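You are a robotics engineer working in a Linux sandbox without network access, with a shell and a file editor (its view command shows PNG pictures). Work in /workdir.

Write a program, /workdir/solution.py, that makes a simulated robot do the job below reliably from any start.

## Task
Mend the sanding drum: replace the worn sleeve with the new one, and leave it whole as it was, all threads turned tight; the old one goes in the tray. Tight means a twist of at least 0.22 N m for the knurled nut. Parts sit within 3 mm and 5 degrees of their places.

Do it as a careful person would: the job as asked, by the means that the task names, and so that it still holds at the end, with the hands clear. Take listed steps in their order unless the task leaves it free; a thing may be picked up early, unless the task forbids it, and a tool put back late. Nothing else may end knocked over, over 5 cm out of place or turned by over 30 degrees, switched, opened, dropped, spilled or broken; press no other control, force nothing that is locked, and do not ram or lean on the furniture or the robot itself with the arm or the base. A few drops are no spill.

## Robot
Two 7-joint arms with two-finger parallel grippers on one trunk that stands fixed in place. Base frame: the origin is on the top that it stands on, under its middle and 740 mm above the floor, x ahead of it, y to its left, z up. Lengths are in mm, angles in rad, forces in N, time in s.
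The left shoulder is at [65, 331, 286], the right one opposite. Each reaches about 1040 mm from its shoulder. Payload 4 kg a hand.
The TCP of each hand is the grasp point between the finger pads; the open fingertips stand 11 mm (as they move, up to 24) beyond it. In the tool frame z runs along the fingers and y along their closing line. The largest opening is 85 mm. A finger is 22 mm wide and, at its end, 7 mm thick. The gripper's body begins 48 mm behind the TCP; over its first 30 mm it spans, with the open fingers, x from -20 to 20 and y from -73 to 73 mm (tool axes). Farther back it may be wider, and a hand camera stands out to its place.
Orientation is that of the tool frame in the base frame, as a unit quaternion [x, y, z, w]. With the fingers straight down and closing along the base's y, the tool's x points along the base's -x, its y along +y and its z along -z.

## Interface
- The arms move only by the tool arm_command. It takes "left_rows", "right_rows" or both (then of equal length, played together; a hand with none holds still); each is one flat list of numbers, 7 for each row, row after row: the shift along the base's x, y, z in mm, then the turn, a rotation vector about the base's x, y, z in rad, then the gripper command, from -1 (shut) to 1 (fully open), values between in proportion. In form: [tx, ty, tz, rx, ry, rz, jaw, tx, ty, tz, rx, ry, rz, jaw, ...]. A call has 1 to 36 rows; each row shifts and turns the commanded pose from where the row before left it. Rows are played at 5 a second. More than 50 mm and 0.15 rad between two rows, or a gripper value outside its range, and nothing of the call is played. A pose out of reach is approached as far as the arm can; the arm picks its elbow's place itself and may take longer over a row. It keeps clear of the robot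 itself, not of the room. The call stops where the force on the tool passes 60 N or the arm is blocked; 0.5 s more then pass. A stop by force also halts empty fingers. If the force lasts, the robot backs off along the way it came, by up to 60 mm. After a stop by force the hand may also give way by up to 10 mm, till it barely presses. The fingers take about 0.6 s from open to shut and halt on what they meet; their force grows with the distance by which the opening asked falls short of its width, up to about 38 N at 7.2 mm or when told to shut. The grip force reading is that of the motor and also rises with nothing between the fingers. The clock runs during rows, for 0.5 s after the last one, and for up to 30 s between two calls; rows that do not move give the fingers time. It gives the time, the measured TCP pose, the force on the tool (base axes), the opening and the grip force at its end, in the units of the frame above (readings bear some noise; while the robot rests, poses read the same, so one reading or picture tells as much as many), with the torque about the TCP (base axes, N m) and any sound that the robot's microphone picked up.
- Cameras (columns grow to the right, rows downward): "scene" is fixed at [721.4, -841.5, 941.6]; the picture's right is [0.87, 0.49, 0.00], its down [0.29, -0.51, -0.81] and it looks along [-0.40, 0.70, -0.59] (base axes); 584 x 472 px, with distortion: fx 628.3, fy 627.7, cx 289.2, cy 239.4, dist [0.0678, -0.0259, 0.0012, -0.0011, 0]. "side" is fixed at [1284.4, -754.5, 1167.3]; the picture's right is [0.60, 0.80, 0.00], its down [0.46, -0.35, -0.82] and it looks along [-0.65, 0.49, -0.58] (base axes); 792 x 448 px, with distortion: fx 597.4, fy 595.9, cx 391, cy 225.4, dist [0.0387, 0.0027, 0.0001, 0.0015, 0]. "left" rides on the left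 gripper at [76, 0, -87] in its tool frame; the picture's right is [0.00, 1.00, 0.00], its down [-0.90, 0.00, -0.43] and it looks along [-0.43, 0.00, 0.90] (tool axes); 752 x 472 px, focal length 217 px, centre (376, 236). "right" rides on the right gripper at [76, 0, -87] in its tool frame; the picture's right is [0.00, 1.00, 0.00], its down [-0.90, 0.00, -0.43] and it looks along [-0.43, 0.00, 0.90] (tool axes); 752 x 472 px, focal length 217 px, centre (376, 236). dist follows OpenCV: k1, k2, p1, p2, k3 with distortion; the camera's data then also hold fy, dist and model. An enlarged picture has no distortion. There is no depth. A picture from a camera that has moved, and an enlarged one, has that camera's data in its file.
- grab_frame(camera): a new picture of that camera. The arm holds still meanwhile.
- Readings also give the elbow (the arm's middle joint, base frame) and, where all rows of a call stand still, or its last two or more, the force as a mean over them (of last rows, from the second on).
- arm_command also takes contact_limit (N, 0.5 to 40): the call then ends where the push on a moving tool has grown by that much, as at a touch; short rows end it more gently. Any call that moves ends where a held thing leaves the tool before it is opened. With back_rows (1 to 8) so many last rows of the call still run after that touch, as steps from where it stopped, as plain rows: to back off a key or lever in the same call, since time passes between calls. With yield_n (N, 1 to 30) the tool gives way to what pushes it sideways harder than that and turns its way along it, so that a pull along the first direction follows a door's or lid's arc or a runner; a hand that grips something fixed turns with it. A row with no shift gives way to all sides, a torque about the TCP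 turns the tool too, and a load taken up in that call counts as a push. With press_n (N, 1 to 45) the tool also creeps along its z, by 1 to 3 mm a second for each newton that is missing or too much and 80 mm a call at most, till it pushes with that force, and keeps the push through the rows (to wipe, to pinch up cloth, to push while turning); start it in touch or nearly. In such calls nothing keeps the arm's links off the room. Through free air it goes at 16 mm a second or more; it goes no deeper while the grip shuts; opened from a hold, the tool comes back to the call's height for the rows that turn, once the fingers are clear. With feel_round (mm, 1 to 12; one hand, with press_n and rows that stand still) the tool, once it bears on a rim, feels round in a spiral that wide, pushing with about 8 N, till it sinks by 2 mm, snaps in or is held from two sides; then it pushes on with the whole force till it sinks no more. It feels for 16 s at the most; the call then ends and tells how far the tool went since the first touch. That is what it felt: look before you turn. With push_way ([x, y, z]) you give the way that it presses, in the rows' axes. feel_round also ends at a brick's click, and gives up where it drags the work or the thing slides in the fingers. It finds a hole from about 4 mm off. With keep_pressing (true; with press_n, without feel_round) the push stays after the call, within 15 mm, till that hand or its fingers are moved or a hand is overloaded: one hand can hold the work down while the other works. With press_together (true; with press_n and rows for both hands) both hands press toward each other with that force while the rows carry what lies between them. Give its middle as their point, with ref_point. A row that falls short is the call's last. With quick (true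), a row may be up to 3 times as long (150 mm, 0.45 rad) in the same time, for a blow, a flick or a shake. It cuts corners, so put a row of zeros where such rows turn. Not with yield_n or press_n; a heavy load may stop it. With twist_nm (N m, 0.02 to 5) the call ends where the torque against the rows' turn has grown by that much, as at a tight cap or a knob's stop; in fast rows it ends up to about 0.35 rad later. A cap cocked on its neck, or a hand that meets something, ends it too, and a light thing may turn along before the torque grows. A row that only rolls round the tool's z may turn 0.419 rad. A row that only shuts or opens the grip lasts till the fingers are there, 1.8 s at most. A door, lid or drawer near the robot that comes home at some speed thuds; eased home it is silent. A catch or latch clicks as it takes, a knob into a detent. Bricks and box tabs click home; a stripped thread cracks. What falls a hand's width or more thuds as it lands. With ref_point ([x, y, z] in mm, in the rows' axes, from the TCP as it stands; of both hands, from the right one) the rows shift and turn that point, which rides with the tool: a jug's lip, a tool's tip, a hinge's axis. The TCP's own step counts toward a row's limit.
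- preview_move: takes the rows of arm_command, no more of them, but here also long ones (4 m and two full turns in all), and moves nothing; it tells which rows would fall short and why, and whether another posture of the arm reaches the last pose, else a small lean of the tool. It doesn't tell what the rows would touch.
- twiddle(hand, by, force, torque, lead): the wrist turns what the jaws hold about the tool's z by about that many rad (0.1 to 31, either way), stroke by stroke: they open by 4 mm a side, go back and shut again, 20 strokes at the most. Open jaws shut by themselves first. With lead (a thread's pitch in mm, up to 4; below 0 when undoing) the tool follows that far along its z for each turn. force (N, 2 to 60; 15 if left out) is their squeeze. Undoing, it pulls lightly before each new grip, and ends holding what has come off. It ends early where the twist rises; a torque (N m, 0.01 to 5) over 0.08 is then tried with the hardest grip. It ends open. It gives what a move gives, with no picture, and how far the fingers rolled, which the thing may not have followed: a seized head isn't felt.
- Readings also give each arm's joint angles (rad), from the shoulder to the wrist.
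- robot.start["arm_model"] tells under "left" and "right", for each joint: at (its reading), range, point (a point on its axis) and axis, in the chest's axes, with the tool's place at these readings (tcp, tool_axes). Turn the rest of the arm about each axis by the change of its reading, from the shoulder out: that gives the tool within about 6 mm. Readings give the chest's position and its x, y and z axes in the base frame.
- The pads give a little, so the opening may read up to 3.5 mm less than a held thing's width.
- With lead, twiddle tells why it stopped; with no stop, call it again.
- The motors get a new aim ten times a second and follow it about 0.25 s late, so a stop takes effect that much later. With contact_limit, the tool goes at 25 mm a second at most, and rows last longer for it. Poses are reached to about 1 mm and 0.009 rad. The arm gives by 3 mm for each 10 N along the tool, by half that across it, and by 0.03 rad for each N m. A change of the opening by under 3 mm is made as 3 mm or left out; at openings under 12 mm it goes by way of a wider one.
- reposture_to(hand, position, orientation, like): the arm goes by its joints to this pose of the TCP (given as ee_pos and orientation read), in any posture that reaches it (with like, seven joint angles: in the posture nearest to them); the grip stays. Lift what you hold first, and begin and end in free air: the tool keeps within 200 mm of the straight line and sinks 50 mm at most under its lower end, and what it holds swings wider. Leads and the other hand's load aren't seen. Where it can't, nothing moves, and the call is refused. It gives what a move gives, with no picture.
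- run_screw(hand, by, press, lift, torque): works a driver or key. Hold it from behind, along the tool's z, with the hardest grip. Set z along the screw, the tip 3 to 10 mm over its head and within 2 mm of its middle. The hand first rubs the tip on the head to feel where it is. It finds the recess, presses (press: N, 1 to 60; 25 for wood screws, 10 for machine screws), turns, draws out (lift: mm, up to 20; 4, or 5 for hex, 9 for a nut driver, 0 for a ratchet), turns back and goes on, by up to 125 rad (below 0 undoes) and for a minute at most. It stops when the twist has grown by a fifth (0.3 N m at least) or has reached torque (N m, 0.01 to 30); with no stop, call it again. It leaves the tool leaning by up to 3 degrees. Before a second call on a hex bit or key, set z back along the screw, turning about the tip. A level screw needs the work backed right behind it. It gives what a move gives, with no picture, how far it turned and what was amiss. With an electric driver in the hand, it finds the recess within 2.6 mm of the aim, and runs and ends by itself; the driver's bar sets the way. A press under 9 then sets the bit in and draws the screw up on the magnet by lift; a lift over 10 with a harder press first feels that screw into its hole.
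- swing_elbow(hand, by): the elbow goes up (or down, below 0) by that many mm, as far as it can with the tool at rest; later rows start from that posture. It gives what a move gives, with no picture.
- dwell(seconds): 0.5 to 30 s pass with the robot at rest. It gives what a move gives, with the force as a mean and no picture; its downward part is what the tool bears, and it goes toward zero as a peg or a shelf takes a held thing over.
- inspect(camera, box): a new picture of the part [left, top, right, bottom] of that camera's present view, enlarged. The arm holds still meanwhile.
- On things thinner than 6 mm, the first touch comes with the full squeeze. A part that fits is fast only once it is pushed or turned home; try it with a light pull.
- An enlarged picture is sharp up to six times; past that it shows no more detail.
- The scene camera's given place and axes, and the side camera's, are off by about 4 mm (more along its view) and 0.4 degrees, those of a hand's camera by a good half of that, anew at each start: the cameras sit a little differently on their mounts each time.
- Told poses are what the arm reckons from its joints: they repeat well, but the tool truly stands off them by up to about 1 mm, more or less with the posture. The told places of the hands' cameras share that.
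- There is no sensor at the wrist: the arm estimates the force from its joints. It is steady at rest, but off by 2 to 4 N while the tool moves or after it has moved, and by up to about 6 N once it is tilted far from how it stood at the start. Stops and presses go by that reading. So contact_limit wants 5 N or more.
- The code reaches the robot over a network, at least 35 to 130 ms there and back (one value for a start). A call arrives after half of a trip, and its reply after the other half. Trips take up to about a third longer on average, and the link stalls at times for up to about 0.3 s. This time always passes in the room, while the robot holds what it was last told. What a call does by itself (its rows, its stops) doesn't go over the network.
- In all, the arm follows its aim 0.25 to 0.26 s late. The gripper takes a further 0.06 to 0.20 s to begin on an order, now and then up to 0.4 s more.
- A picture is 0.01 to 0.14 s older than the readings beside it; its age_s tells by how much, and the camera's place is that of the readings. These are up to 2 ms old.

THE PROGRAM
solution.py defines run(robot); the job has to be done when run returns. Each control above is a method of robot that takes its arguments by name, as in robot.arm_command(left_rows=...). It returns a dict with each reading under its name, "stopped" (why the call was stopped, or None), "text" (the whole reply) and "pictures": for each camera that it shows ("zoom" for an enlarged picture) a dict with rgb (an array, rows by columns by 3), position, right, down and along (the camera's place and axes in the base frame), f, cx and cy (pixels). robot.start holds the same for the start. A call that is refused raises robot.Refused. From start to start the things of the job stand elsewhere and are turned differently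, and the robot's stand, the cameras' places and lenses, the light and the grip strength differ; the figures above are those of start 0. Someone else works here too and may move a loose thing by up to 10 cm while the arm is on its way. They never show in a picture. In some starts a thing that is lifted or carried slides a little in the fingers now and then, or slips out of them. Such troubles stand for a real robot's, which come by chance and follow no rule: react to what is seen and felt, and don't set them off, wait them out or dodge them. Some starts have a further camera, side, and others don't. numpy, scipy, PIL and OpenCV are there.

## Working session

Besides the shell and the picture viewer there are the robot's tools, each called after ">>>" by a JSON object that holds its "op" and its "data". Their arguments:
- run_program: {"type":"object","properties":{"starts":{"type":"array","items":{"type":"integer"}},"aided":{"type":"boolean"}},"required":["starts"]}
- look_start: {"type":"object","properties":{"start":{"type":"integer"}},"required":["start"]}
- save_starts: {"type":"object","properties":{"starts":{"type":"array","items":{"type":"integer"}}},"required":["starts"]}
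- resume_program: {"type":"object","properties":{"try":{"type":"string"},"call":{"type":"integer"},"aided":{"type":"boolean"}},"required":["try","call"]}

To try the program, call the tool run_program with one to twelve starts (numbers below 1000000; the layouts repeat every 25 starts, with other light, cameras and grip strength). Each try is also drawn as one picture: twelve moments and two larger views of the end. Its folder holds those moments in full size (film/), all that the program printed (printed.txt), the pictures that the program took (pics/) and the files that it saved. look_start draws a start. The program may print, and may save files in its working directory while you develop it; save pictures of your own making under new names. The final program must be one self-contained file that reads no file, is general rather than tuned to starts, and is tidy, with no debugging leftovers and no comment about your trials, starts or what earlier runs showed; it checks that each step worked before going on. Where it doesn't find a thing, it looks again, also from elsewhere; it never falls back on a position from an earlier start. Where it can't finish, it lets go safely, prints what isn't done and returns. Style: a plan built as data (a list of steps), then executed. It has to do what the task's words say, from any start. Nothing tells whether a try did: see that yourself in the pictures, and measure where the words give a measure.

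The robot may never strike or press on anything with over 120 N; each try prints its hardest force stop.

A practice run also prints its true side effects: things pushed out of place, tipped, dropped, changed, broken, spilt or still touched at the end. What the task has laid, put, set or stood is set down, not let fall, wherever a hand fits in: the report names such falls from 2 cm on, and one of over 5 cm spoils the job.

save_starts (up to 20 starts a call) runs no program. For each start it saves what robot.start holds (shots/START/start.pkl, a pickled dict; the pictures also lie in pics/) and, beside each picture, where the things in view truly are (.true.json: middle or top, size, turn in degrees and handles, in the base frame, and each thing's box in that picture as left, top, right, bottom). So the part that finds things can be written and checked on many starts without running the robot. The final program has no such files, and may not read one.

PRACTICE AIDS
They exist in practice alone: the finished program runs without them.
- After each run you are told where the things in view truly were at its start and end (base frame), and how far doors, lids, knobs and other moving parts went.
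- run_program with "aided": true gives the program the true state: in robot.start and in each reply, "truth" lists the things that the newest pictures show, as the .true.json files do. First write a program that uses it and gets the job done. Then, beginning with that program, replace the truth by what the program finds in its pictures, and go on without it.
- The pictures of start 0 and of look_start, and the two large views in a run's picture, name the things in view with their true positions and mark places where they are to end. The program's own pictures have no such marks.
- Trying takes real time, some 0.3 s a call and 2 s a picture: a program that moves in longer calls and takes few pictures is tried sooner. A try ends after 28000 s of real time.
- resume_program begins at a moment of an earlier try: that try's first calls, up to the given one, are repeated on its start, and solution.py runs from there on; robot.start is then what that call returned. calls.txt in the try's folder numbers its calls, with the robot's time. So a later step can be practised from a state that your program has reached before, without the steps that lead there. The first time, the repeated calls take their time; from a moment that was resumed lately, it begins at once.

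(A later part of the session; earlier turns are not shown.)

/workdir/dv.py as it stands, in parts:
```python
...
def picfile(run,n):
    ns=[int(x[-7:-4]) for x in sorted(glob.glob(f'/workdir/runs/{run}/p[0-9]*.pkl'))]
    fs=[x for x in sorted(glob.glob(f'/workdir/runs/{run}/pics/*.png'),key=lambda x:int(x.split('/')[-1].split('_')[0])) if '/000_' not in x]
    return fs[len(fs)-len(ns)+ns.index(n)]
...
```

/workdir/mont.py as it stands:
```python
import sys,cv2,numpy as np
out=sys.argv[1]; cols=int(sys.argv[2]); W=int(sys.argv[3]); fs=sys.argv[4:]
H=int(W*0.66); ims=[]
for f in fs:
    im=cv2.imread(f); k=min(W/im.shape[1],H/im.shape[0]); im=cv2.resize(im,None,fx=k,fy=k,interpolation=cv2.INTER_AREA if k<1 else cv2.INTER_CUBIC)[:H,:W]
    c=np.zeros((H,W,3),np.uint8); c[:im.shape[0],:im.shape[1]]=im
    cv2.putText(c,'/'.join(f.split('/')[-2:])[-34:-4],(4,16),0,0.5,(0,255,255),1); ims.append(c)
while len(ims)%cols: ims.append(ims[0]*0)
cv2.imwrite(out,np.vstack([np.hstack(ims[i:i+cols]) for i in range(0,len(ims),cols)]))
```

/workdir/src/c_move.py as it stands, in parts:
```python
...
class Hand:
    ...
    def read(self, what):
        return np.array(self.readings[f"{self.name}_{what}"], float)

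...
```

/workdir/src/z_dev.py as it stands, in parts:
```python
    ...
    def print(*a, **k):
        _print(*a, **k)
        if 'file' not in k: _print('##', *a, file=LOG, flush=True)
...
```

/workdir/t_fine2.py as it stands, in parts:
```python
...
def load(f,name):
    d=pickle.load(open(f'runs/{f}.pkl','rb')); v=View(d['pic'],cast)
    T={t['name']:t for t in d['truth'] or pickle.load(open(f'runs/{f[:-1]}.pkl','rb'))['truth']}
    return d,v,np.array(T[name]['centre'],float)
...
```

>>> {"op": "run_program", "data": {"starts": [1,3,7,13], "aided": true}}

```text
start 1: the program ran to its end; ended at 366 s after 185 calls; force stops 0; side effects: none; picture: runs/019_start1/film.png
truly, at the start (base frame, mm): new sleeve middle [225.0, 420.0, 37.0], turned -23.0 degrees; guide ring middle [150.0, 180.0, 139.0], turned 90.0 degrees; knurled nut middle [150.0, 180.0, 153.0], turned 90.0 degrees; worn sleeve middle [150.0, 180.0, 95.0], turned 90.0 degrees; tray top [140.0, -90.0, 4.0], turned 90.0 degrees; tray middle [140.0, -90.0, 20.0], turned 90.0 degrees
truly, at the end (base frame, mm): rubber core middle [270.0, 96.0, 38.0], turned 75.0 degrees; new sleeve middle [225.0, 420.0, 37.0], turned -23.0 degrees; guide ring middle [220.0, 319.0, 6.0], turned 90.0 degrees; knurled nut middle [1.0, 140.0, 9.0], turned 96.0 degrees; worn sleeve middle [257.0, 89.0, 102.0], turned 75.0 degrees; tray top [141.0, -89.0, 4.0], turned 90.0 degrees; tray middle [141.0, -89.0, 20.0], turned 90.0 degrees
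Done: find the drum, the new sleeve and the tray.
Done: measure the drum.
Done: undo the nut.
Done: set the nut aside.
Done: set the ring aside.
Setback while trying to put the worn sleeve in the tray: the worn sleeve didn't come to rest where it should.
Setback while trying to put the worn sleeve in the tray: the worn sleeve didn't come to rest where it should.
Setback while trying to put the worn sleeve in the tray: the worn sleeve didn't come to rest where it should.
Setback while trying to put the worn sleeve in the tray: the worn sleeve was out of reach.
Setback while trying to put the worn sleeve in the tray: the worn sleeve was out of reach.
Setback while trying to put the worn sleeve in the tray: the worn sleeve was out of reach.
Setback while trying to put the worn sleeve in the tray: the worn sleeve was out of reach.
Setback while trying to put the worn sleeve in the tray: the worn sleeve was out of reach.
Not done: put the worn sleeve in the tray; fit the new sleeve; put the ring back; put the nut back; tighten the nut; check the tray and clear the hand away.
drum [150.04 181.05   0.  ] yaw 0.0 cam [-0.26  1.84 -0.82] calls 185 clock 365.6 real 371

start 3: the program ran to its end; ended at 530 s after 311 calls; force stops 0; side effects: none; picture: runs/019_start3/film.png
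truly, at the start (base frame, mm): new sleeve middle [194.0, -428.0, 37.0], turned -174.0 degrees; guide ring middle [100.0, -130.0, 139.0], turned -90.0 degrees; knurled nut middle [100.0, -130.0, 153.0], turned -90.0 degrees; worn sleeve middle [100.0, -130.0, 95.0], turned -90.0 degrees; tray top [110.0, 140.0, 4.0], turned -90.0 degrees; leaflet middle [350.0, -245.0, 133.0], turned -87.0 degrees
truly, at the end (base frame, mm): rubber core middle [110.0, 140.0, 42.0], turned 104.0 degrees; new sleeve middle [99.0, -131.0, 95.0], turned -174.0 degrees; guide ring middle [180.0, -21.0, 23.0], turned -75.0 degrees; knurled nut middle [179.0, -20.0, 9.0], turned -69.0 degrees; worn sleeve middle [110.0, 140.0, 41.0], turned 104.0 degrees; tray top [110.0, 140.0, 4.0], turned -90.0 degrees; tray middle [110.0, 140.0, 20.0], turned -90.0 degrees; leaflet middle [350.0, -245.0, 133.0], turned -87.0 degrees
Done: find the drum, the new sleeve and the tray.
Done: measure the drum.
Done: undo the nut.
Done: set the nut aside.
Setback while trying to set the ring aside: the nut moved.
Setback while trying to set the ring aside: the ring didn't come to rest where it should.
Setback while trying to set the ring aside: the ring didn't come to rest where it should.
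Done: set the ring aside.
Setback while trying to put the worn sleeve in the tray: the worn sleeve didn't come to rest where it should.
Setback while trying to put the worn sleeve in the tray: the worn sleeve didn't come to rest where it should.
Setback while trying to put the worn sleeve in the tray: the worn sleeve didn't come to rest where it should.
Done: put the worn sleeve in the tray.
Done: fit the new sleeve.
Setback while trying to put the ring back: the nut moved.
Setback while trying to put the ring back: the ring is not where it was expected.
Setback while trying to put the ring back: the ring is not where it was expected.
Setback while trying to put the ring back: the ring is not where it was expected.
Setback while trying to put the ring back: the ring is not where it was expected.
Setback while trying to put the ring back: the ring is not where it was expected.
Setback while trying to put the ring back: the ring is not where it was expected.
Setback while trying to put the ring back: the ring is not where it was expected.
Not done: put the ring back; put the nut back; tighten the nut; check the tray and clear the hand away.
drum [ 100.8  -129.05    0.  ] yaw 0.0 cam [-2.26  0.31 -2.23] calls 311 clock 529.9 real 549

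start 7: the program ran to its end; ended at 595 s after 294 calls; force stops 0; side effects: none; picture: runs/019_start7/film.png
truly, at the start (base frame, mm): new sleeve middle [174.0, 213.0, 37.0], turned 0.0 degrees; guide ring middle [100.0, 80.0, 139.0], turned 90.0 degrees; knurled nut middle [100.0, 80.0, 153.0], turned 90.0 degrees; worn sleeve middle [100.0, 80.0, 95.0], turned 90.0 degrees; tray top [90.0, -190.0, 4.0], turned 90.0 degrees
truly, at the end (base frame, mm): rubber core middle [100.0, -174.0, 26.0], turned -73.0 degrees; new sleeve middle [98.0, 80.0, 95.0], turned 1.0 degrees; guide ring middle [100.0, 80.0, 138.0], turned 36.0 degrees; knurled nut middle [100.0, 80.0, 152.0], turned 112.0 degrees; worn sleeve middle [103.0, -223.0, 41.0], turned -168.0 degrees; tray top [88.0, -192.0, 4.0], turned 92.0 degrees; tray middle [88.0, -192.0, 20.0], turned 92.0 degrees
Done: find the drum, the new sleeve and the tray.
Done: measure the drum.
Done: undo the nut.
Done: set the nut aside.
Done: set the ring aside.
Done: put the worn sleeve in the tray.
Setback while trying to fit the new sleeve: the new sleeve didn't go on.
Setback while trying to fit the new sleeve: the new sleeve didn't go on.
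Setback while trying to fit the new sleeve: the new sleeve didn't go on.
Done: fit the new sleeve.
Done: put the ring back.
Done: put the nut back.
Done: tighten the nut.
Done: check the tray and clear the hand away.
drum [100.34  80.3    0.  ] yaw 0.0 cam [ 0.5  -1.49  0.88] calls 294 clock 595.1 real 673

start 13: the program ran to its end; ended at 607 s after 294 calls; force stops 0; side effects: none; picture: runs/019_start13/film.png
truly, at the start (base frame, mm): new sleeve middle [93.0, 91.0, 37.0], turned 18.0 degrees; guide ring middle [49.0, 191.0, 139.0], turned -135.0 degrees; knurled nut middle [49.0, 191.0, 153.0], turned -135.0 degrees; worn sleeve middle [49.0, 191.0, 95.0], turned -135.0 degrees; tray top [247.0, 375.0, 4.0], turned -135.0 degrees; leaflet middle [328.0, 43.0, 133.0], turned -135.0 degrees; tray middle [247.0, 375.0, 20.0], turned -135.0 degrees
truly, at the end (base frame, mm): rubber core middle [249.0, 376.0, 42.0], turned 153.0 degrees; new sleeve middle [49.0, 191.0, 95.0], turned 48.0 degrees; guide ring middle [50.0, 191.0, 138.0], turned 143.0 degrees; knurled nut middle [49.0, 191.0, 152.0], turned -62.0 degrees; worn sleeve middle [249.0, 376.0, 41.0], turned 148.0 degrees; tray top [248.0, 377.0, 4.0], turned -135.0 degrees; leaflet middle [328.0, 43.0, 133.0], turned -135.0 degrees; tray middle [248.0, 377.0, 20.0], turned -135.0 degrees
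Done: find the drum, the new sleeve and the tray.
Done: measure the drum.
Done: undo the nut.
Done: set the nut aside.
Done: set the ring aside.
Setback while trying to put the worn sleeve in the tray: the worn sleeve didn't come to rest where it should.
Setback while trying to put the worn sleeve in the tray: the worn sleeve didn't come to rest where it should.
Setback while trying to put the worn sleeve in the tray: the worn sleeve didn't come to rest where it should.
Done: put the worn sleeve in the tray.
Done: fit the new sleeve.
Done: put the ring back.
Done: put the nut back.
Done: tighten the nut.
Setback while trying to check the tray and clear the hand away: no free way was found.
Setback while trying to check the tray and clear the hand away: no free way was found.
Setback while trying to check the tray and clear the hand away: no free way was found.
Setback while trying to check the tray and clear the hand away: no free way was found.
Setback while trying to check the tray and clear the hand away: no free way was found.
Setback while trying to check the tray and clear the hand away: no free way was found.
Setback while trying to check the tray and clear the hand away: no free way was found.
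Setback while trying to check the tray and clear the hand away: no free way was found.
Not done: check the tray and clear the hand away.
drum [ 50.23 190.46   0.  ] yaw -2.85 cam [-1.47 -0.16  3.96] calls 294 clock 606.5 real 646
```

```bash
cd /workdir; for s in 1 3 7 13; do echo "=== $s"; awk '/Done: set the ring aside/{f=1} f{print; n++} n>32{exit}' runs/019_start$s/log.txt | cut -c1-260; done
```

```text
=== 1
## Done: set the ring aside.
  > whereabouts worn sleeve
  < whereabouts (array([150.04, 181.05,  95.  ]), array([0., 0., 1.])) cpu 0.0
  > plan_grip worn sleeve
  < plan_grip (np.float64(0.32113096632250815), np.float64(0.0), np.float64(45.00000000000001)) cpu 0.0
 101 t=198.2 arm_com r p=[220.1 320.2 205. ] yaw=45 tilt=1.2 w=74.0 g=0.0 F=[-0.3, -0.8, -0.2] Tz=-0.01 j3=-0.0  
 102 t=200.6 repostu r p=[229.9 228.6 205.7] yaw=45 tilt=0.6 w=74.0 g=0.0 F=[0.0, -0.9, 0.9] Tz=0.01 j3=0.0  
 103 t=202.2 repostu r p=[150.  181.4 205.1] yaw=45 tilt=0.1 w=74.0 g=0.1 F=[-1.8, -0.6, 0.3] Tz=-0.03 j3=-0.0  
 104 inspect right 
        fit worn sleeve: [150.26 181.49  95.18] d=[0.22 0.44 0.18] tilt=[ 0. -0.] share=1.00
 105 t=203.2 arm_com r p=[150.  181.3 205.4] yaw=45 tilt=0.0 w=74.0 g=0.1 F=[-1.3, -0.5, -0.3] Tz=-0.02 j3=-0.0  
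 106 t=207.2 arm_com r p=[150.3 181.8 123. ] yaw=45 tilt=0.1 w=74.0 g=0.0 F=[-0.5, 0.4, 0.3] Tz=0.06 j3=-0.0 {'contact_limit': 9} 
 107 t=208.5 arm_com r p=[150.9 181.6 123.7] yaw=45 tilt=0.0 w=50.4 g=18.6 F=[0.4, -0.5, 2.0] Tz=0.06 j3=-0.0  
  > lift worn sleeve
 108 inspect right 
        fit worn sleeve: [148.43 180.36  93.68] d=[-2.1  -0.86 -1.5 ] tilt=[-0.55 -0.73] share=0.72
        fit worn sleeve: [148.38 180.32  93.61] d=[-2.14 -0.9   7.43] tilt=[-0.63 -0.82] share=0.72
        fit worn sleeve: [149.24 182.15  88.46] d=[-1.28  0.93 11.27] tilt=[2.04 3.43] share=0.52
        fit worn sleeve: [148.26 180.2   93.47] d=[-2.27 -1.02 -1.71] tilt=[-1.02 -1.35] share=0.71
        fit worn sleeve: [148.07 180.06  93.23] d=[-2.45 -1.17  7.05] tilt=[-1.45 -1.58] share=0.75
        fit worn sleeve: [147.91 179.83  92.96] d=[-2.62 -1.39 15.77] tilt=[-1.91 -2.14] share=0.78
 109 t=211.5 arm_com r p=[149.8 181.7 244.3] yaw=45 tilt=0.0 w=50.4 g=18.6 F=[0.4, -0.9, -0.5] Tz=0.0 j3=-0.0  
  < lift (array([-0.53, -0.  , 28.52]), array([-0.,  0.]), 'bias', array([-2.09, -0.  ,  1.5 , -0.02,  0.  ,  0.  ])) cpu 0.1
 110 t=212.5 arm_com r p=[150.  180.9 274.4] yaw=45 tilt=0.0 w=50.4 g=18.8 F=[-0.1, -1.0, -1.2] Tz=0.06 j3=-0.0  
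 111 t=214.5 repostu r p=[145.4  48.8 275.7] yaw=37 tilt=0.3 w=50.4 g=18.2 F=[-0.1, 0.2, -2.1] Tz=0.0 j3=-0.0  
 112 t=216.2 repostu r p=[141.4 -83.6 275.2] yaw=30 tilt=0.1 w=50.4 g=18.2 F=[-0.4, -0.3, -2.0] Tz=-0.11 j3=-0.0  
 113 t=217.1 arm_com r p=[141.5 -84.3 244.8] yaw=30 tilt=0.1 w=50.4 g=18.6 F=[-0.6, -1.8, -1.8] Tz=0.05 j3=-0.0  
 114 grab_frame right [('rubber core', [141.0, -85.0, 197.0], 1), ('worn sleeve', [140.0, -85.0, 216.0], 1)]
        spot red in 1: None None score=0.00
        spot blue in 1: None None score=0.00
 115 t=218.7 arm_com r p=[141.7 -84.  129.4] yaw=30 tilt=0.1 w=50.4 g=18.7 F=[0.1, -0.9, -1.4] Tz=0.2 j3=-0.0  
  > measure_hold
 116 inspect right [('rubber core', [141.0, -85.0, 68.0], 1), ('worn sleeve', [141.0, -85.0, 100.0], 1)]
=== 3
## Done: set the ring aside.
  > whereabouts worn sleeve
  < whereabouts (array([ 100.8 , -129.05,   95.  ]), array([0., 0., 1.])) cpu 0.0
  > plan_grip worn sleeve
  < plan_grip (np.float64(1.9879817415737202), np.float64(11.382914173245444), np.float64(135.0)) cpu 0.1
 122 t=230.7 repostu l p=[ 100.9 -129.4  299.4] yaw=135 tilt=11.4 w=74.1 g=0.0 F=[-0.3, -0.1, 0.2] Tz=0.09 j3=0.0  
 123 t=232.1 arm_com l p=[ 101.1 -128.8  204.8] yaw=135 tilt=11.4 w=74.1 g=0.2 F=[-1.1, -0.2, 1.1] Tz=0.06 j3=0.0  
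 124 inspect left 
        fit worn sleeve: [ 100.67 -129.19   95.02] d=[-0.13 -0.14  0.02] tilt=[0. 0.] share=1.00
 125 t=233.0 arm_com l p=[ 101.1 -128.8  205.2] yaw=135 tilt=11.4 w=74.1 g=0.0 F=[-1.0, -0.2, 0.7] Tz=0.07 j3=0.0  
 126 t=236.9 arm_com l p=[ 100.9 -128.9  123. ] yaw=135 tilt=11.4 w=74.1 g=0.0 F=[-0.3, 0.6, 1.9] Tz=-0.02 j3=0.0 {'contact_limit': 9} 
 127 t=238.7 arm_com l p=[ 100.4 -129.4  123.7] yaw=135 tilt=11.4 w=50.5 g=17.9 F=[-2.7, -1.4, 1.7] Tz=0.01 j3=0.0  
  > lift worn sleeve
 128 inspect left 
        fit worn sleeve: [ 101.98 -129.88   93.17] d=[ 1.56 -0.45 -1.85] tilt=[ 0.69 -0.76] share=0.76
 129 t=241.7 arm_com l p=[ 100.7 -128.9  244.1] yaw=135 tilt=11.4 w=50.5 g=18.1 F=[0.0, -0.2, -1.3] Tz=-0.07 j3=0.0  
  < lift (array([-5.72,  0.  , 28.1 ]), array([11.35, -0.  ]), 'bias', array([-1.75,  0.  ,  1.53, -0.02, -0.  , -0.  ])) cpu 0.0
 130 t=242.5 arm_com l p=[ 100.8 -128.8  274.2] yaw=135 tilt=11.4 w=50.5 g=17.7 F=[-0.1, 0.5, -1.0] Tz=-0.01 j3=0.0  
 131 t=244.4 repostu l p=[105.8   6.  275.4] yaw=142 tilt=11.3 w=50.5 g=17.8 F=[-1.1, -1.1, -0.7] Tz=-0.01 j3=-0.0  
 132 t=246.0 repostu l p=[111.2 142.2 275.3] yaw=150 tilt=11.5 w=50.5 g=17.4 F=[-0.6, -0.2, -0.5] Tz=-0.04 j3=0.0  
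 133 t=247.0 arm_com l p=[111.1 141.6 244.6] yaw=150 tilt=11.5 w=50.5 g=18.0 F=[-0.2, -0.3, 0.2] Tz=0.09 j3=0.0  
 134 grab_frame left [('rubber core', [111.0, 141.0, 196.0], 1), ('worn sleeve', [111.0, 141.0, 215.0], 1)]
        spot red in 1: None None score=0.00
        spot brass in 1: None None score=0.00
        spot blue in 1: None None score=0.00
 135 t=248.7 arm_com l p=[111.  142.2 130.1] yaw=150 tilt=11.4 w=50.5 g=17.9 F=[-0.2, 0.2, -1.3] Tz=0.05 j3=0.0  
  > measure_hold
 136 inspect left [('rubber core', [111.0, 141.0, 81.0], 1), ('worn sleeve', [111.0, 142.0, 101.0], 1)]
        fit worn sleeve: [112.49 141.92  98.75] d=[ 1.46 -0.2  -2.67] tilt=[ 1.61 -0.08] share=0.86
  < measure_hold (array([-5.83,  0.56, 28.92]), array([10.91,  0.64])) cpu 0.0
 137 t=249.6 arm_com l p=[110.4 140.4 129.2] yaw=150 tilt=11.3 w=50.5 g=17.6 F=[-0.1, 0.6, -0.5] Tz=0.06 j3=0.0  
 138 t=252.5 arm_com l p=[109.8 140.6  90.7] yaw=150 tilt=11.3 w=50.5 g=17.8 F=[-0.1, 0.7, -0.5] Tz=0.19 j3=-0.0 {'contact_limit': 7.0} ["stopped in row 12 (left hand): the force on the tool changed by as much as was asked; the commanded pose now lies on the r
## Setback while trying to put the worn sleeve in the tray: the worn sleeve didn't come to rest where it should.
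=== 7
## Done: set the ring aside.
  > whereabouts worn sleeve
  < whereabouts (array([100.34,  80.3 ,  95.  ]), array([0., 0., 1.])) cpu 0.0
  > plan_grip worn sleeve
  < plan_grip (np.float64(5.173184360474597), np.float64(-27.469059952807154), np.float64(-75.00000000000003)) cpu 0.2
 100 t=184.3 arm_com r p=[180.3 -39.4 205.2] yaw=-75 tilt=0.7 w=74.1 g=0.1 F=[-1.1, 0.2, -0.3] Tz=-0.05 j3=0.0  
 101 t=187.0 repostu r p=[100.   80.7 204.5] yaw=-75 tilt=28.6 w=74.1 g=0.0 F=[-0.7, -0.8, 0.2] Tz=-0.18 j3=-0.0  
 102 inspect right 
        fit worn sleeve: [100.34  80.07  94.94] d=[ 0.01 -0.23 -0.06] tilt=[-0.  0.] share=0.89
 103 t=187.8 arm_com r p=[ 99.9  80.7 204.8] yaw=-75 tilt=28.7 w=74.1 g=0.0 F=[-0.7, -0.6, 0.2] Tz=-0.17 j3=-0.0  
 104 t=191.8 arm_com r p=[100.7  79.5 123.3] yaw=-75 tilt=28.5 w=74.1 g=0.0 F=[-1.3, -0.3, -0.6] Tz=0.19 j3=-0.6 {'contact_limit': 9} 
 105 t=193.5 arm_com r p=[100.5  80.1 123.5] yaw=-75 tilt=28.5 w=49.9 g=21.0 F=[-0.3, 0.2, 0.7] Tz=0.09 j3=-0.6  
  > lift worn sleeve
 106 inspect right 
        fit worn sleeve: [99.34 82.31 94.26] d=[-1.19  2.19 -0.69] tilt=[ 0.28 -0.81] share=0.62
        fit worn sleeve: [99.27 82.56 87.25] d=[-0.14 -1.71  0.21] tilt=[ 0.21 -0.48] share=0.55
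        fit worn sleeve: [99.19 82.73 85.89] d=[ 0.89 -5.68  6.76] tilt=[ 0.49 -1.13] share=0.58
        fit worn sleeve: [99.28 82.59 94.33] d=[-1.24  2.47 -0.61] tilt=[-0.13  0.96] share=0.60
        fit worn sleeve: [99.09 87.67 84.75] d=[-0.32  3.41 -2.28] tilt=[-0.48 14.8 ] share=0.46
        fit worn sleeve: [99.   89.07 82.88] d=[0.7  0.66 3.75] tilt=[-0.41 14.12] share=0.42
        fit worn sleeve: [99.33 82.24 94.09] d=[-1.19  2.13 -0.85] tilt=[ 0.57 -1.97] share=0.62
        fit worn sleeve: [99.3  82.44 86.94] d=[-0.12 -1.82 -0.09] tilt=[ 0.38 -1.63] share=0.59
        fit worn sleeve: [98.21 84.43 79.55] d=[-0.09 -3.99  0.42] tilt=[ 3.91 -7.26] share=0.42
 107 t=196.5 arm_com r p=[100.3  80.  244.5] yaw=-75 tilt=28.5 w=49.9 g=20.2 F=[-2.2, -0.5, -0.4] Tz=-0.27 j3=0.1  
  < lift (array([13.62,  0.  , 25.1 ]), array([-27.34,  -0.  ]), 'bias', array([-1.81,  0.  ,  1.76,  0.01, -0.  , -0.01])) cpu 0.1
 108 t=197.5 arm_com r p=[100.6  80.1 274.5] yaw=-75 tilt=28.5 w=49.9 g=20.8 F=[-0.3, -1.1, -2.2] Tz=-0.08 j3=0.1  
 109 t=201.8 repostu r p=[ 93.9 -56.  275.3] yaw=-23 tilt=28.6 w=49.9 g=21.1 F=[0.0, 0.0, -0.1] Tz=0.09 j3=0.2  
 110 t=204.6 repostu r p=[  86.5 -191.6  275.3] yaw=30 tilt=28.4 w=49.9 g=21.5 F=[-0.9, 1.5, -0.5] Tz=0.21 j3=0.2  
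 111 t=205.4 arm_com r p=[  86.8 -192.   244.5] yaw=30 tilt=28.5 w=49.9 g=21.1 F=[-0.5, -0.1, 1.9] Tz=0.18 j3=0.2  
 112 grab_frame right [('worn sleeve', [86.0, -192.0, 216.0], 0)]
        spot red in 1: None None score=0.00
        spot brass in 1: None None score=0.00
        spot blue in 1: None None score=0.00
=== 13
## Done: set the ring aside.
  > whereabouts worn sleeve
  < whereabouts (array([ 50.23, 190.46,  95.  ]), array([0., 0., 1.])) cpu 0.0
  > plan_grip worn sleeve
  < plan_grip (np.float64(3.8244946540979092), np.float64(-19.646597171486896), np.float64(-59.999999999999986)) cpu 0.1
 104 t=210.8 arm_com r p=[180.3 120.8 205.4] yaw=15 tilt=1.1 w=74.0 g=0.0 F=[0.8, 1.2, -1.1] Tz=-0.15 j3=-0.0  
 105 t=215.1 repostu r p=[ 50.3 190.8 205.2] yaw=-60 tilt=20.2 w=74.0 g=0.1 F=[1.0, 1.2, -1.7] Tz=0.11 j3=-0.0  
 106 inspect right 
        fit worn sleeve: [ 50.36 190.47  94.76] d=[ 0.13  0.01 -0.24] tilt=[-0. -0.] share=0.89
 107 t=216.0 arm_com r p=[ 50.3 190.8 205. ] yaw=-60 tilt=20.2 w=74.0 g=0.1 F=[1.1, 1.3, -1.7] Tz=0.11 j3=-0.0  
 108 t=220.0 arm_com r p=[ 50.  190.8 122.8] yaw=-60 tilt=20.2 w=74.0 g=0.1 F=[-0.8, 0.8, 1.0] Tz=-0.02 j3=-0.1 {'contact_limit': 9} 
 109 t=221.8 arm_com r p=[ 49.8 190.6 123. ] yaw=-60 tilt=20.2 w=49.7 g=20.7 F=[-0.8, 0.9, 1.1] Tz=-0.04 j3=-0.1  
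  > lift worn sleeve
 110 inspect right [('rubber core', [50.0, 191.0, 96.0], 0), ('worn sleeve', [50.0, 191.0, 95.0], 0)]
        fit worn sleeve: [ 49.   193.09  89.4 ] d=[-1.02  2.82 -5.36] tilt=[ 0.46 -0.78] share=0.48
        fit worn sleeve: [ 48.95 193.15  85.95] d=[ 0.49  0.18 -0.36] tilt=[ 0.56 -0.94] share=0.48
        fit worn sleeve: [ 48.9  193.25  83.35] d=[ 1.99 -2.41  5.48] tilt=[ 0.64 -1.01] share=0.49
        fit worn sleeve: [ 48.91 193.3   87.51] d=[-1.11  3.02 -7.26] tilt=[-0.5   0.77] share=0.44
        fit worn sleeve: [ 48.85 193.41  84.22] d=[ 0.38  0.44 -2.1 ] tilt=[-0.12  0.48] share=0.46
        fit worn sleeve: [ 48.81 193.43  83.76] d=[ 1.9  -2.24  5.89] tilt=[0.07 0.03] share=0.46
        fit worn sleeve: [ 49.99 192.01  88.64] d=[-0.03  1.74 -6.13] tilt=[ 2.73 -3.29] share=0.47
        fit worn sleeve: [ 49.11 192.81  85.26] d=[ 0.65 -0.16 -1.06] tilt=[ 1.4  -3.02] share=0.51
        fit worn sleeve: [ 48.12 194.03  77.47] d=[ 1.22 -1.64 -0.4 ] tilt=[ 4.57 -5.04] share=0.45
 111 t=224.7 arm_com r p=[ 50.1 190.3 244.8] yaw=-60 tilt=20.1 w=49.7 g=20.7 F=[0.1, -0.1, -3.7] Tz=-0.16 j3=0.0  
  < lift (array([10.14, -0.  , 26.36]), array([-19.82,  -0.  ]), 'bias', array([ 0.81, -0.  ,  9.83,  0.05,  0.  , -0.02])) cpu 0.1
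 112 t=225.5 arm_com r p=[ 50.6 190.1 274.3] yaw=-60 tilt=20.1 w=49.7 g=20.1 F=[-0.3, 0.8, -4.2] Tz=-0.08 j3=0.0  
 113 t=227.0 repostu r p=[184.7 248.3 274.9] yaw=-67 tilt=20.1 w=49.7 g=20.4 F=[-0.5, 0.1, -3.8] Tz=0.03 j3=0.0  
 114 t=229.6 repostu r p=[250.2 378.4 274.6] yaw=-75 tilt=20.3 w=49.7 g=19.9 F=[-1.7, 1.2, -2.7] Tz=-0.02 j3=0.0  
 115 t=230.6 arm_com r p=[249.7 378.6 245. ] yaw=-75 tilt=20.4 w=49.7 g=20.4 F=[0.3, 1.9, -2.0] Tz=0.03 j3=0.0  
 116 grab_frame right [('rubber core', [250.0, 380.0, 216.0], 1), ('worn sleeve', [250.0, 380.0, 217.0], 1)]
        spot red in 1: None None score=0.00
        spot brass in 1: None None score=0.00
        spot blue in 1: None None score=0.00
```

View /workdir/runs/019_start7/film.png

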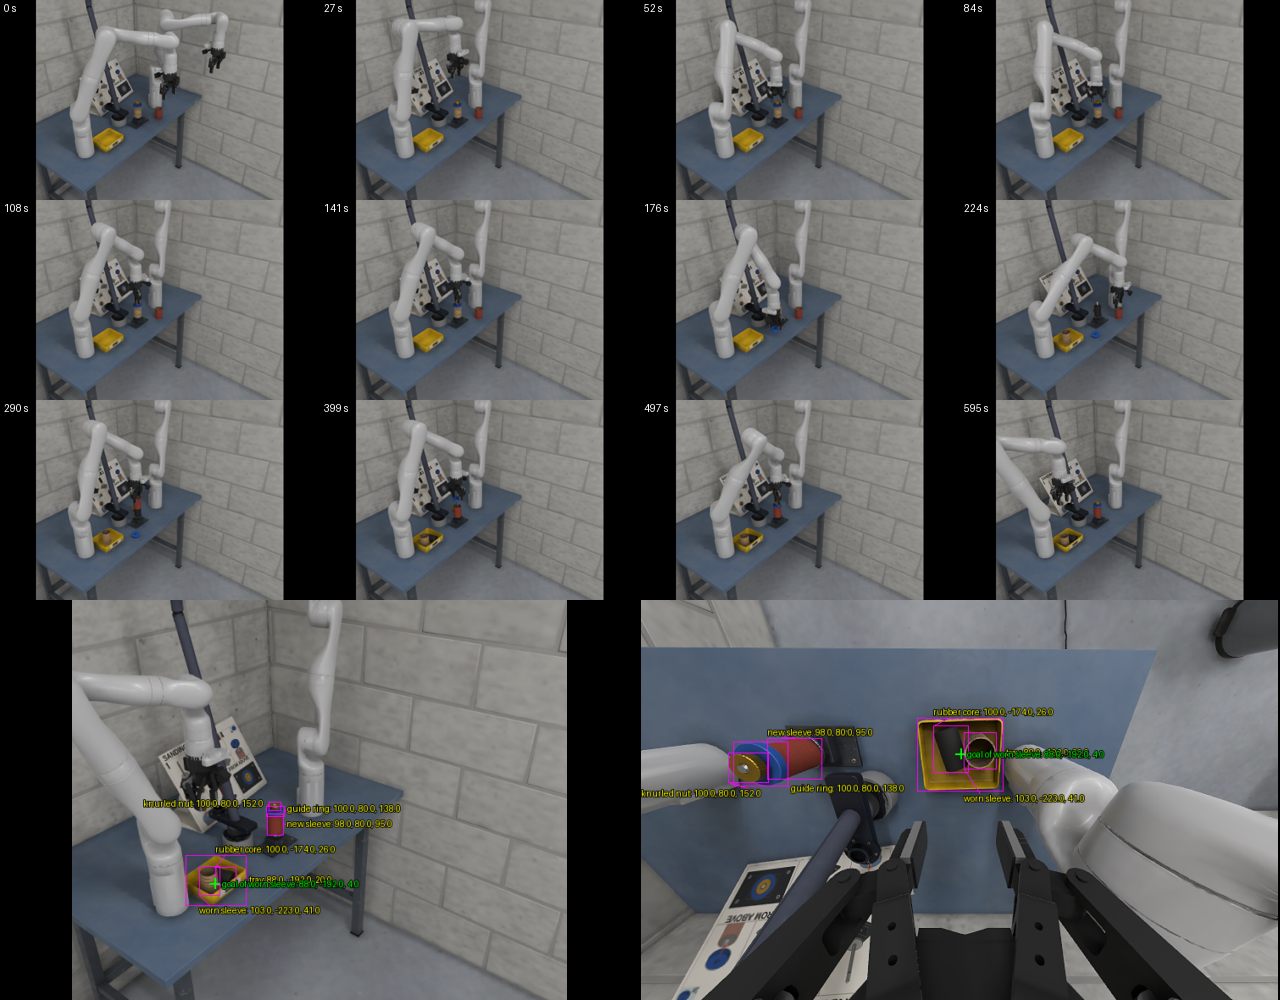

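```bash
cd /workdir && cat > /tmp/c.py <<'E'
exec(open('/workdir/dv.py').read())
for run,n in [('018_start0',174),('019_start1',116)]:
    d=pickle.load(open(f'/workdir/runs/{run}/p{n:03d}.pkl','rb'))
    for t in d['truth']: print(t)
fs=[picfile(*a) for a in [('018_start0',174),('018_start0',185),('018_start0',191),('019_start1',104),('019_start1',108),('019_start1',116),('019_start13',106),('019_start13',110),('019_start7',106)]]
os.system('python mont.py v/m.png 3 600 '+' '.join(fs))
E
python /tmp/c.py; awk '/Done: put the worn/{f=1} f{print; n++} n>120{exit}' runs/019_start7/log.txt | cut -c1-230 | grep -v "spot"
```

```text
{'name': 'rubber core', 'centre': [150.0, 80.0, 96.0], 'size': [46.0, 46.0, 75.0], 'yaw': 90.0, 'tilt': 0, 'foot_top_z': [58.0, 133.0]}
{'name': 'new sleeve', 'centre': [172.0, 237.0, 37.0], 'size': [52.0, 52.0, 74.0], 'yaw': 87.0, 'tilt': 0, 'foot_top_z': [0.0, 74.0]}
{'name': 'guide ring', 'centre': [221.0, -41.0, 6.0], 'size': [58.0, 58.0, 12.0], 'yaw': 120.0, 'tilt': 0, 'foot_top_z': [0.0, 12.0]}
{'name': 'knurled nut', 'centre': [2.0, 140.0, 9.0], 'size': [36.0, 36.0, 17.0], 'yaw': 91.0, 'tilt': 0, 'foot_top_z': [0.0, 17.0]}
{'name': 'worn sleeve', 'centre': [150.0, 80.0, 95.0], 'size': [52.0, 52.0, 74.0], 'yaw': 90.0, 'tilt': 0, 'foot_top_z': [58.0, 132.0]}
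{'name': 'tray', 'top': [140.0, -190.0, 4.0], 'size': [136.0, 116.0], 'yaw': 90.0}
{'name': 'tray', 'centre': [140.0, -190.0, 20.0], 'size': [150.0, 130.0, 40.0], 'yaw': 90.0, 'tilt': 0, 'foot_top_z': [0.0, 40.0]}
{'name': 'leaflet', 'centre': [-196.0, 167.0, 133.0], 'size': [420.0, 193.0, 265.0], 'yaw': 99.0, 'tilt': 0, 'foot_top_z': [0.0, 265.0]}
{'name': 'rubber core', 'centre': [141.0, -85.0, 68.0], 'size': [46.0, 46.0, 75.0], 'yaw': 75.0, 'tilt': 1, 'foot_top_z': [30.0, 106.0]}
{'name': 'new sleeve', 'centre': [225.0, 420.0, 37.0], 'size': [52.0, 52.0, 74.0], 'yaw': -23.0, 'tilt': 0, 'foot_top_z': [0.0, 74.0]}
{'name': 'guide ring', 'centre': [220.0, 319.0, 6.0], 'size': [58.0, 58.0, 12.0], 'yaw': 90.0, 'tilt': 0, 'foot_top_z': [0.0, 12.0]}
{'name': 'knurled nut', 'centre': [1.0, 140.0, 9.0], 'size': [36.0, 36.0, 17.0], 'yaw': 96.0, 'tilt': 0, 'foot_top_z': [0.0, 17.0]}
{'name': 'worn sleeve', 'centre': [141.0, -85.0, 100.0], 'size': [52.0, 52.0, 74.0], 'yaw': 75.0, 'tilt': 1, 'foot_top_z': [63.0, 138.0]}
{'name': 'tray', 'top': [140.0, -90.0, 4.0], 'size': [136.0, 116.0], 'yaw': 90.0}
{'name': 'tray', 'centre': [140.0, -90.0, 20.0], 'size': [150.0, 130.0, 40.0], 'yaw': 90.0, 'tilt': 0, 'foot_top_z': [0.0, 40.0]}
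## Done: put the worn sleeve in the tray.
  > whereabouts new sleeve
  < whereabouts (array([174.79, 211.98,  37.  ]), array([0., 0., 1.])) cpu 0.0
  > plan_grip new sleeve
  < plan_grip (0.1327846711274967, np.float64(0.0), np.float64(15.000000000000002)) cpu 0.0
 120 t=215.4 arm_com r p=[  84.5 -193.1  205.1] yaw=30 tilt=26.6 w=74.1 g=0.1 F=[0.7, -1.3, -1.3] Tz=0.02 j3=0.2  
 121 t=217.0 repostu r p=[114.2 -57.7 204.5] yaw=25 tilt=17.8 w=74.1 g=0.1 F=[-0.2, -1.2, 0.5] Tz=-0.06 j3=-0.0  
 122 t=218.6 repostu r p=[144.5  77.9 204.4] yaw=20 tilt=9.2 w=74.1 g=0.1 F=[-0.8, -0.1, -0.3] Tz=0.1 j3=0.0  
 123 t=221.2 repostu r p=[174.9 211.9 205.1] yaw=15 tilt=0.1 w=74.1 g=0.1 F=[-0.9, -0.8, -0.8] Tz=0.1 j3=0.0  
 124 grab_frame right 
 125 t=222.7 arm_com r p=[175.6 212.1 111.4] yaw=15 tilt=0.1 w=74.1 g=0.0 F=[-1.3, -0.8, 0.2] Tz=0.1 j3=0.0  
 126 inspect right 
        fit new sleeve: [174.14 213.4   36.8 ] d=[-0.65  1.42 -0.2 ] tilt=[0. 0.] share=1.00
 127 t=223.6 arm_com r p=[174.9 212.7 111.5] yaw=15 tilt=0.1 w=74.1 g=0.0 F=[-1.1, -1.2, -0.4] Tz=0.13 j3=0.0  
 128 t=226.2 arm_com r p=[174.7 213.2  66. ] yaw=15 tilt=0.1 w=74.1 g=0.1 F=[-1.4, 0.6, -0.3] Tz=0.3 j3=0.0 {'contact_limit': 9} 
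 129 t=228.1 arm_com r p=[174.8 213.7  66.5] yaw=15 tilt=0.2 w=49.9 g=20.7 F=[-1.1, 0.2, 1.6] Tz=0.29 j3=0.0  
  > lift new sleeve
 130 inspect right [('new sleeve', [174.0, 214.0, 37.0], 0)]
        fit new sleeve: [172.58 213.77  35.52] d=[-1.51  0.18 -1.28] tilt=[-1.01 -0.17] share=0.93
 131 t=229.6 arm_com r p=[174.  213.3 110.9] yaw=15 tilt=0.1 w=49.9 g=21.0 F=[-0.9, -0.2, -1.7] Tz=0.0 j3=0.0  
  < lift (array([-0.67,  0.  , 29.7 ]), array([-0.1, -0. ]), 'bias', array([-1.41, -0.  ,  1.29, -0.02, -0.  ,  0.  ])) cpu 0.0
 132 t=231.4 arm_com r p=[173.9 212.7 276.2] yaw=15 tilt=0.1 w=49.9 g=20.3 F=[-1.1, 1.9, -1.3] Tz=0.03 j3=0.0  
 133 t=232.9 repostu r p=[137.7 147.4 276.1] yaw=15 tilt=0.2 w=49.9 g=20.4 F=[-0.6, -0.3, -0.1] Tz=0.05 j3=-0.0  
 134 t=234.3 repostu r p=[100.5  80.4 276.1] yaw=15 tilt=0.2 w=49.9 g=20.4 F=[-0.1, -0.2, 0.7] Tz=-0.02 j3=-0.0  
 135 t=235.1 arm_com r p=[101.3  80.6 246.1] yaw=15 tilt=0.3 w=49.9 g=20.4 F=[-0.4, -0.2, 0.1] Tz=0.08 j3=0.0  
  > measure_hold
 136 inspect right [('new sleeve', [100.0, 80.0, 216.0], 0)]
        fit new sleeve: [ 99.47  80.57 215.02] d=[-1.06  0.1  -1.38] tilt=[-1.65  0.04] share=0.88
  < measure_hold (array([-0.25, -0.36, 29.81]), array([-0.78, -0.6 ])) cpu 0.0
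 137 t=236.0 arm_com r p=[101.   80.1 245.8] yaw=15 tilt=0.9 w=49.9 g=20.9 F=[0.1, 0.2, -0.3] Tz=0.11 j3=0.0  
 138 t=240.1 arm_com r p=[101.   79.5 185.9] yaw=15 tilt=0.9 w=49.9 g=19.9 F=[-1.6, -0.5, 0.5] Tz=0.18 j3=-0.0 {'contact_limit': 7.0} ["stopped in row 17 (right hand): the force on the tool changed by as much as was asked; the com
 139 t=253.0 arm_com r p=[102.1  80.3 177.7] yaw=14 tilt=1.3 w=49.6 g=19.2 F=[-0.7, 0.2, -0.5] Tz=0.1 j3=-0.0 {'press_n': 10, 'feel_round': 3, 'push_way': [0, 0, -1]} ['the right tool went since the first touch: [1.0, 0.8, -8.1]',
 140 t=254.1 arm_com r p=[102.   80.9 176.8] yaw=14 tilt=1.3 w=49.6 g=18.8 F=[-0.5, 0.4, -1.2] Tz=0.09 j3=-0.0 {'contact_limit': 7.0} ["stopped in row 3 (right hand): the force on the tool changed by as much as was asked; the comm
 141 t=268.6 arm_com r p=[100.4  79.4 166.4] yaw=14 tilt=0.3 w=49.6 g=18.5 F=[0.2, 1.4, -0.4] Tz=0.12 j3=-0.0 {'press_n': 10, 'feel_round': 3, 'push_way': [0, 0, -1]} ['the right tool went since the first touch: [-1.7, -1.3, -7.9]
 142 t=269.7 arm_com r p=[100.   79.3 165. ] yaw=14 tilt=0.2 w=49.6 g=18.5 F=[0.4, 1.5, -2.5] Tz=0.16 j3=-0.0 {'contact_limit': 7.0} ["stopped in row 3 (right hand): the force on the tool changed by as much as was asked; the comma
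## Setback while trying to fit the new sleeve: the new sleeve didn't go on.
  > recover
 143 t=271.5 arm_com r p=[100.2  79.9 252.3] yaw=14 tilt=0.3 w=49.6 g=18.2 F=[-0.5, -0.3, -1.0] Tz=-0.13 j3=-0.0  
 144 t=272.3 arm_com r p=[100.7  79.3 282.7] yaw=14 tilt=0.4 w=49.6 g=18.0 F=[-0.6, 0.9, 0.1] Tz=-0.06 j3=-0.0  
 145 t=273.2 repostu r p=[101.   79.9 280.4] yaw=15 tilt=0.9 w=49.6 g=18.2 F=[-0.1, 1.1, 0.7] Tz=0.15 j3=-0.0  
 146 t=274.1 arm_com r p=[100.7  79.8 245.2] yaw=15 tilt=0.9 w=49.6 g=18.5 F=[0.5, 0.7, 0.5] Tz=0.07 j3=-0.0  
  > measure_hold
 147 inspect right [('new sleeve', [100.0, 80.0, 216.0], 1)]
        fit new sleeve: [ 98.01  79.84 213.99] d=[-1.91 -0.42 -1.42] tilt=[-0.26 -0.68] share=0.81
  < measure_hold (array([-0.77, -0.44, 29.96]), array([-0.15,  0.03])) cpu 0.0
 148 t=275.0 arm_com r p=[101.   79.8 245.6] yaw=15 tilt=0.1 w=49.6 g=18.9 F=[0.2, 0.7, 0.0] Tz=0.17 j3=-0.0  
 149 t=278.6 arm_com r p=[101.2  80.7 197.9] yaw=15 tilt=0.1 w=49.6 g=18.7 F=[-0.4, 1.7, -0.2] Tz=0.24 j3=-0.0 {'contact_limit': 7.0} ["stopped in row 15 (right hand): the force on the tool changed by as much as was asked; the com
 150 t=289.6 arm_com r p=[ 99.5  79.4 187.7] yaw=15 tilt=0.5 w=49.6 g=19.3 F=[-0.5, -0.3, 1.2] Tz=0.14 j3=-0.0 {'press_n': 10, 'feel_round': 3, 'push_way': [0, 0, -1]} ['the right tool went since the first touch: [-2.0, -1.4, -10.
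 151 t=290.7 arm_com r p=[ 99.2  79.5 186.6] yaw=14 tilt=0.5 w=49.6 g=19.1 F=[0.6, -0.5, -1.6] Tz=0.03 j3=-0.0 {'contact_limit': 7.0} ["stopped in row 3 (right hand): the force on the tool changed by as much as was asked; the comm
 152 t=306.4 arm_com r p=[ 99.9  80.  173.7] yaw=13 tilt=1.3 w=49.3 g=18.0 F=[-0.4, 1.0, -1.1] Tz=0.03 j3=-0.0 {'press_n': 10, 'feel_round': 3, 'push_way': [0, 0, -1]} ['the right tool went since the first touch: [0.1, -0.1, -10.0
 153 t=307.5 arm_com r p=[100.2  80.  173.3] yaw=13 tilt=1.2 w=49.3 g=17.5 F=[-0.7, 0.5, -0.6] Tz=0.1 j3=-0.0 {'contact_limit': 7.0} ["stopped in row 3 (right hand): the force on the tool changed by as much as was asked; the comma
## Setback while trying to fit the new sleeve: the new sleeve didn't go on.
  > recover
 154 t=309.2 arm_com r p=[100.   79.5 251.1] yaw=13 tilt=1.4 w=49.3 g=18.3 F=[-0.9, -0.5, 0.0] Tz=0.03 j3=-0.0  
 155 t=310.0 arm_com r p=[ 99.7  79.3 281.1] yaw=13 tilt=1.4 w=49.3 g=18.3 F=[-0.5, -0.2, -1.6] Tz=-0.06 j3=-0.0  
 156 t=311.0 repostu r p=[100.8  80.1 279.6] yaw=15 tilt=0.3 w=49.3 g=17.9 F=[-0.6, 0.0, -0.6] Tz=0.14 j3=-0.0  
 157 t=312.0 arm_com r p=[100.9  80.  246. ] yaw=15 tilt=0.3 w=49.3 g=17.9 F=[-0.7, -0.4, 0.5] Tz=0.12 j3=-0.0  
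  > measure_hold
 158 inspect right [('new sleeve', [100.0, 80.0, 217.0], 1)]
        fit new sleeve: [ 98.34  79.51 214.35] d=[-1.58 -0.75 -1.69] tilt=[-0.77  0.07] share=0.81
  < measure_hold (array([-1.07, -0.11, 30.37]), array([ 0.08, -0.41])) cpu 0.0
 159 t=312.9 arm_com r p=[101.8  80.9 246. ] yaw=15 tilt=0.4 w=49.3 g=18.2 F=[-1.0, -0.2, 0.3] Tz=0.16 j3=-0.0  
 160 t=316.4 arm_com r p=[101.5  80.3 197.4] yaw=15 tilt=0.3 w=49.3 g=18.6 F=[-0.5, 0.7, 1.1] Tz=0.11 j3=-0.0 {'contact_limit': 7.0} ["stopped in row 15 (right hand): the force on the tool changed by as much as was asked; the comm
 161 t=322.4 arm_com r p=[100.7  80.6 190.3] yaw=15 tilt=0.3 w=49.6 g=18.8 F=[-1.7, 1.2, -1.3] Tz=0.11 j3=-0.0 {'press_n': 10, 'feel_round': 3, 'push_way': [0, 0, -1]} ['the right tool went since the first touch: [-0.8, 0.2, -6.8]
 162 t=323.6 arm_com r p=[100.7  80.8 188.4] yaw=15 tilt=0.3 w=49.6 g=19.2 F=[-1.0, 1.0, -1.0] Tz=0.1 j3=-0.0 {'contact_limit': 7.0} ["stopped in row 3 (right hand): the force on the tool changed by as much as was asked; the comma
 163 t=332.4 arm_com r p=[101.   80.  169.3] yaw=14 tilt=0.8 w=49.3 g=18.1 F=[-0.6, 0.7, 1.0] Tz=0.38 j3=-0.0 {'press_n': 10, 'feel_round': 3, 'push_way': [0, 0, -1]} ['the right tool went since the first touch: [0.3, -0.8, -17.5]
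 164 t=333.5 arm_com r p=[100.9  79.8 169. ] yaw=14 tilt=0.7 w=49.3 g=18.3 F=[-0.9, 0.4, 0.7] Tz=0.33 j3=-0.0 {'contact_limit': 7.0} ["stopped in row 3 (right hand): the force on the tool changed by as much as was asked; the comma
## Setback while trying to fit the new sleeve: the new sleeve didn't go on.
  > recover
 165 t=335.2 arm_com r p=[101.3  79.9 251.1] yaw=14 tilt=0.8 w=49.3 g=17.7 F=[-1.2, 0.3, -3.2] Tz=-0.01 j3=-0.0  
  > put_down_anyhow
  > free_place new sleeve
  < free_place [100. -40.  37.] cpu 0.6
 166 t=336.6 arm_com r p=[101.1  79.9 280.6] yaw=14 tilt=0.8 w=49.3 g=18.8 F=[-1.6, -0.1, -2.6] Tz=0.09 j3=-0.0  
 167 t=339.4 repostu r p=[ 99.9 -40.2 280.2] yaw=-30 tilt=0.1 w=49.3 g=17.5 F=[-1.1, 1.9, -2.4] Tz=0.1 j3=0.0  
 168 t=341.0 arm_com r p=[ 99.7 -40.  130.4] yaw=-30 tilt=0.2 w=49.3 g=17.9 F=[-1.0, 0.8, -0.1] Tz=0.21 j3=-0.0  
 169 t=343.0 arm_com r p=[ 99.5 -39.7 112.6] yaw=-30 tilt=0.2 w=49.3 g=18.0 F=[-1.7, -0.3, 0.0] Tz=0.24 j3=-0.0 {'contact_limit': 7.0} ["stopped in row 7 (right hand): the force on the tool changed by as much as was asked; the com
 170 t=344.0 arm_com r p=[ 99.5 -39.7 112.5] yaw=-30 tilt=0.2 w=74.4 g=0.0 F=[-1.6, 0.0, 0.1] Tz=0.24 j3=-0.0  
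 171 t=345.5 arm_com r p=[100.3 -40.2 205.5] yaw=-30 tilt=0.2 w=74.4 g=0.0 F=[-0.8, 0.2, 0.8] Tz=-0.11 j3=-0.0  
  > whereabouts new sleeve
 172 t=346.9 arm_com r p=[ 99.6 -39.8 301.1] yaw=-30 tilt=0.2 w=74.4 g=0.1 F=[0.0, 0.7, -1.7] Tz=0.14 j3=-0.0  
 173 t=347.8 repostu r p=[ 99.7 -40.2 300.4] yaw=-30 tilt=0.1 w=74.4 g=0.1 F=[0.1, 0.7, -1.7] Tz=0.15 j3=-0.0  
 174 grab_frame right [('rubber core', [98.0, -40.0, 38.0], 0), ('new sleeve', [98.0, -40.0, 37.0], 0)]
 175 t=351.8 repostu r p=[ 99.9 -39.7 300.1] yaw=33 tilt=0.2 w=74.7 g=0.0 F=[-0.9, -0.7, 0.8] Tz=0.07 j3=-0.1  
 176 grab_frame right 
  < whereabouts (array([ 98.46, -38.21,  37.  ]), array([0., 0., 1.])) cpu 0.2
  > plan_grip new sleeve
  < plan_grip (np.float64(1.7980346604428068), np.float64(0.0), np.float64(-30.00000000000003)) cpu 0.1
 177 t=356.1 repostu r p=[ 98.8 -38.2 299.7] yaw=-30 tilt=0.1 w=74.4 g=0.1 F=[0.0, 1.2, 0.8] Tz=0.13 j3=-0.1  
 178 t=357.5 arm_com r p=[ 98.4 -38.8 204.5] yaw=-30 tilt=0.2 w=74.4 g=0.0 F=[-0.1, 0.7, 0.7] Tz=0.12 j3=-0.1  
 179 grab_frame right 
 180 t=359.1 arm_com r p=[ 97.8 -38.6 110.1] yaw=-30 tilt=0.2 w=74.4 g=0.0 F=[-0.6, 1.0, 0.6] Tz=0.27 j3=-0.1  
 181 inspect right 
        fit new sleeve: [ 98.4  -39.51  36.68] d=[-0.06 -1.3  -0.32] tilt=[ 0. -0.] share=1.00
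 182 t=359.9 arm_com r p=[ 98.7 -39.5 110.6] yaw=-30 tilt=0.1 w=74.4 g=0.0 F=[-0.9, 0.9, 0.5] Tz=0.26 j3=-0.1  
 183 t=362.5 arm_com r p=[ 97.9 -39.6  65.9] yaw=-30 tilt=0.1 w=74.4 g=0.0 F=[-1.9, 0.1, 0.7] Tz=0.27 j3=-0.1 {'contact_limit': 9} 
 184 t=364.0 arm_com r p=[ 97.8 -39.4  66.2] yaw=-30 tilt=0.2 w=49.6 g=19.7 F=[-2.2, 0.2, 0.8] Tz=0.31 j3=-0.1  
  > lift new sleeve
 185 inspect right 
        fit new sleeve: [ 96.03 -38.48  34.49] d=[-2.3   1.14 -2.19] tilt=[-0.45  0.14] share=0.77
 186 t=365.5 arm_com r p=[ 98.  -39.9 110.6] yaw=-30 tilt=0.1 w=49.6 g=20.1 F=[-0.9, 0.5, -3.2] Tz=-0.06 j3=-0.1  
  < lift (array([ 0.53, -0.  , 29.52]), array([ 0.08, -0.  ]), 'bias', array([-2.56,  0.  ,  2.18, -0.01, -0.  ,  0.  ])) cpu 0.0
 187 t=367.3 arm_com r p=[ 98.4 -39.5 276.1] yaw=-30 tilt=0.0 w=49.6 g=19.9 F=[-0.4, -1.2, -0.2] Tz=0.04 j3=-0.1  
 188 t=370.2 repostu r p=[ 99.1  80.4 275. ] yaw=15 tilt=0.1 w=49.6 g=19.6 F=[-0.2, 0.1, 0.9] Tz=0.0 j3=-0.0  ['heard: thud']
 189 t=371.2 arm_com r p=[ 99.6  80.5 245.2] yaw=15 tilt=0.1 w=49.6 g=19.7 F=[0.0, 1.1, 1.9] Tz=0.25 j3=-0.0  
  > measure_hold
 190 inspect right [('rubber core', [100.0, -174.0, 26.0], 90), ('new sleeve', [100.0, 80.0, 216.0], 0), ('worn sleeve', [103.0, -223.0, 41.0], 0), ('tray_top', [88.0, -192.0, 4.0], None), ('tray', [88.0, -192.0, 20.0], 0)]
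        fit new sleeve: [ 98.29  80.17 213.84] d=[-1.88 -0.47 -1.84] tilt=[-2.43  0.12] share=0.86
  < measure_hold (array([ 1.15, -0.03, 29.18]), array([-1.75, -0.73])) cpu 0.0
 191 t=372.1 arm_com r p=[100.1  80.3 245.5] yaw=15 tilt=2.0 w=49.6 g=19.9 F=[-0.3, 1.5, 0.7] Tz=0.22 j3=-0.0  
 192 t=379.3 arm_com r p=[100.3  79.7 124.9] yaw=15 tilt=1.9 w=49.6 g=19.7 F=[-0.1, -0.3, 1.4] Tz=0.21 j3=-0.0 {'contact_limit': 7.0} ["stopped in row 32 (right hand): the force on the tool changed by as much as was asked; the com
 193 t=380.3 arm_com r p=[100.2  79.8 124.8] yaw=15 tilt=1.9 w=74.4 g=0.1 F=[-0.4, 0.1, 0.9] Tz=0.22 j3=-0.0  
```

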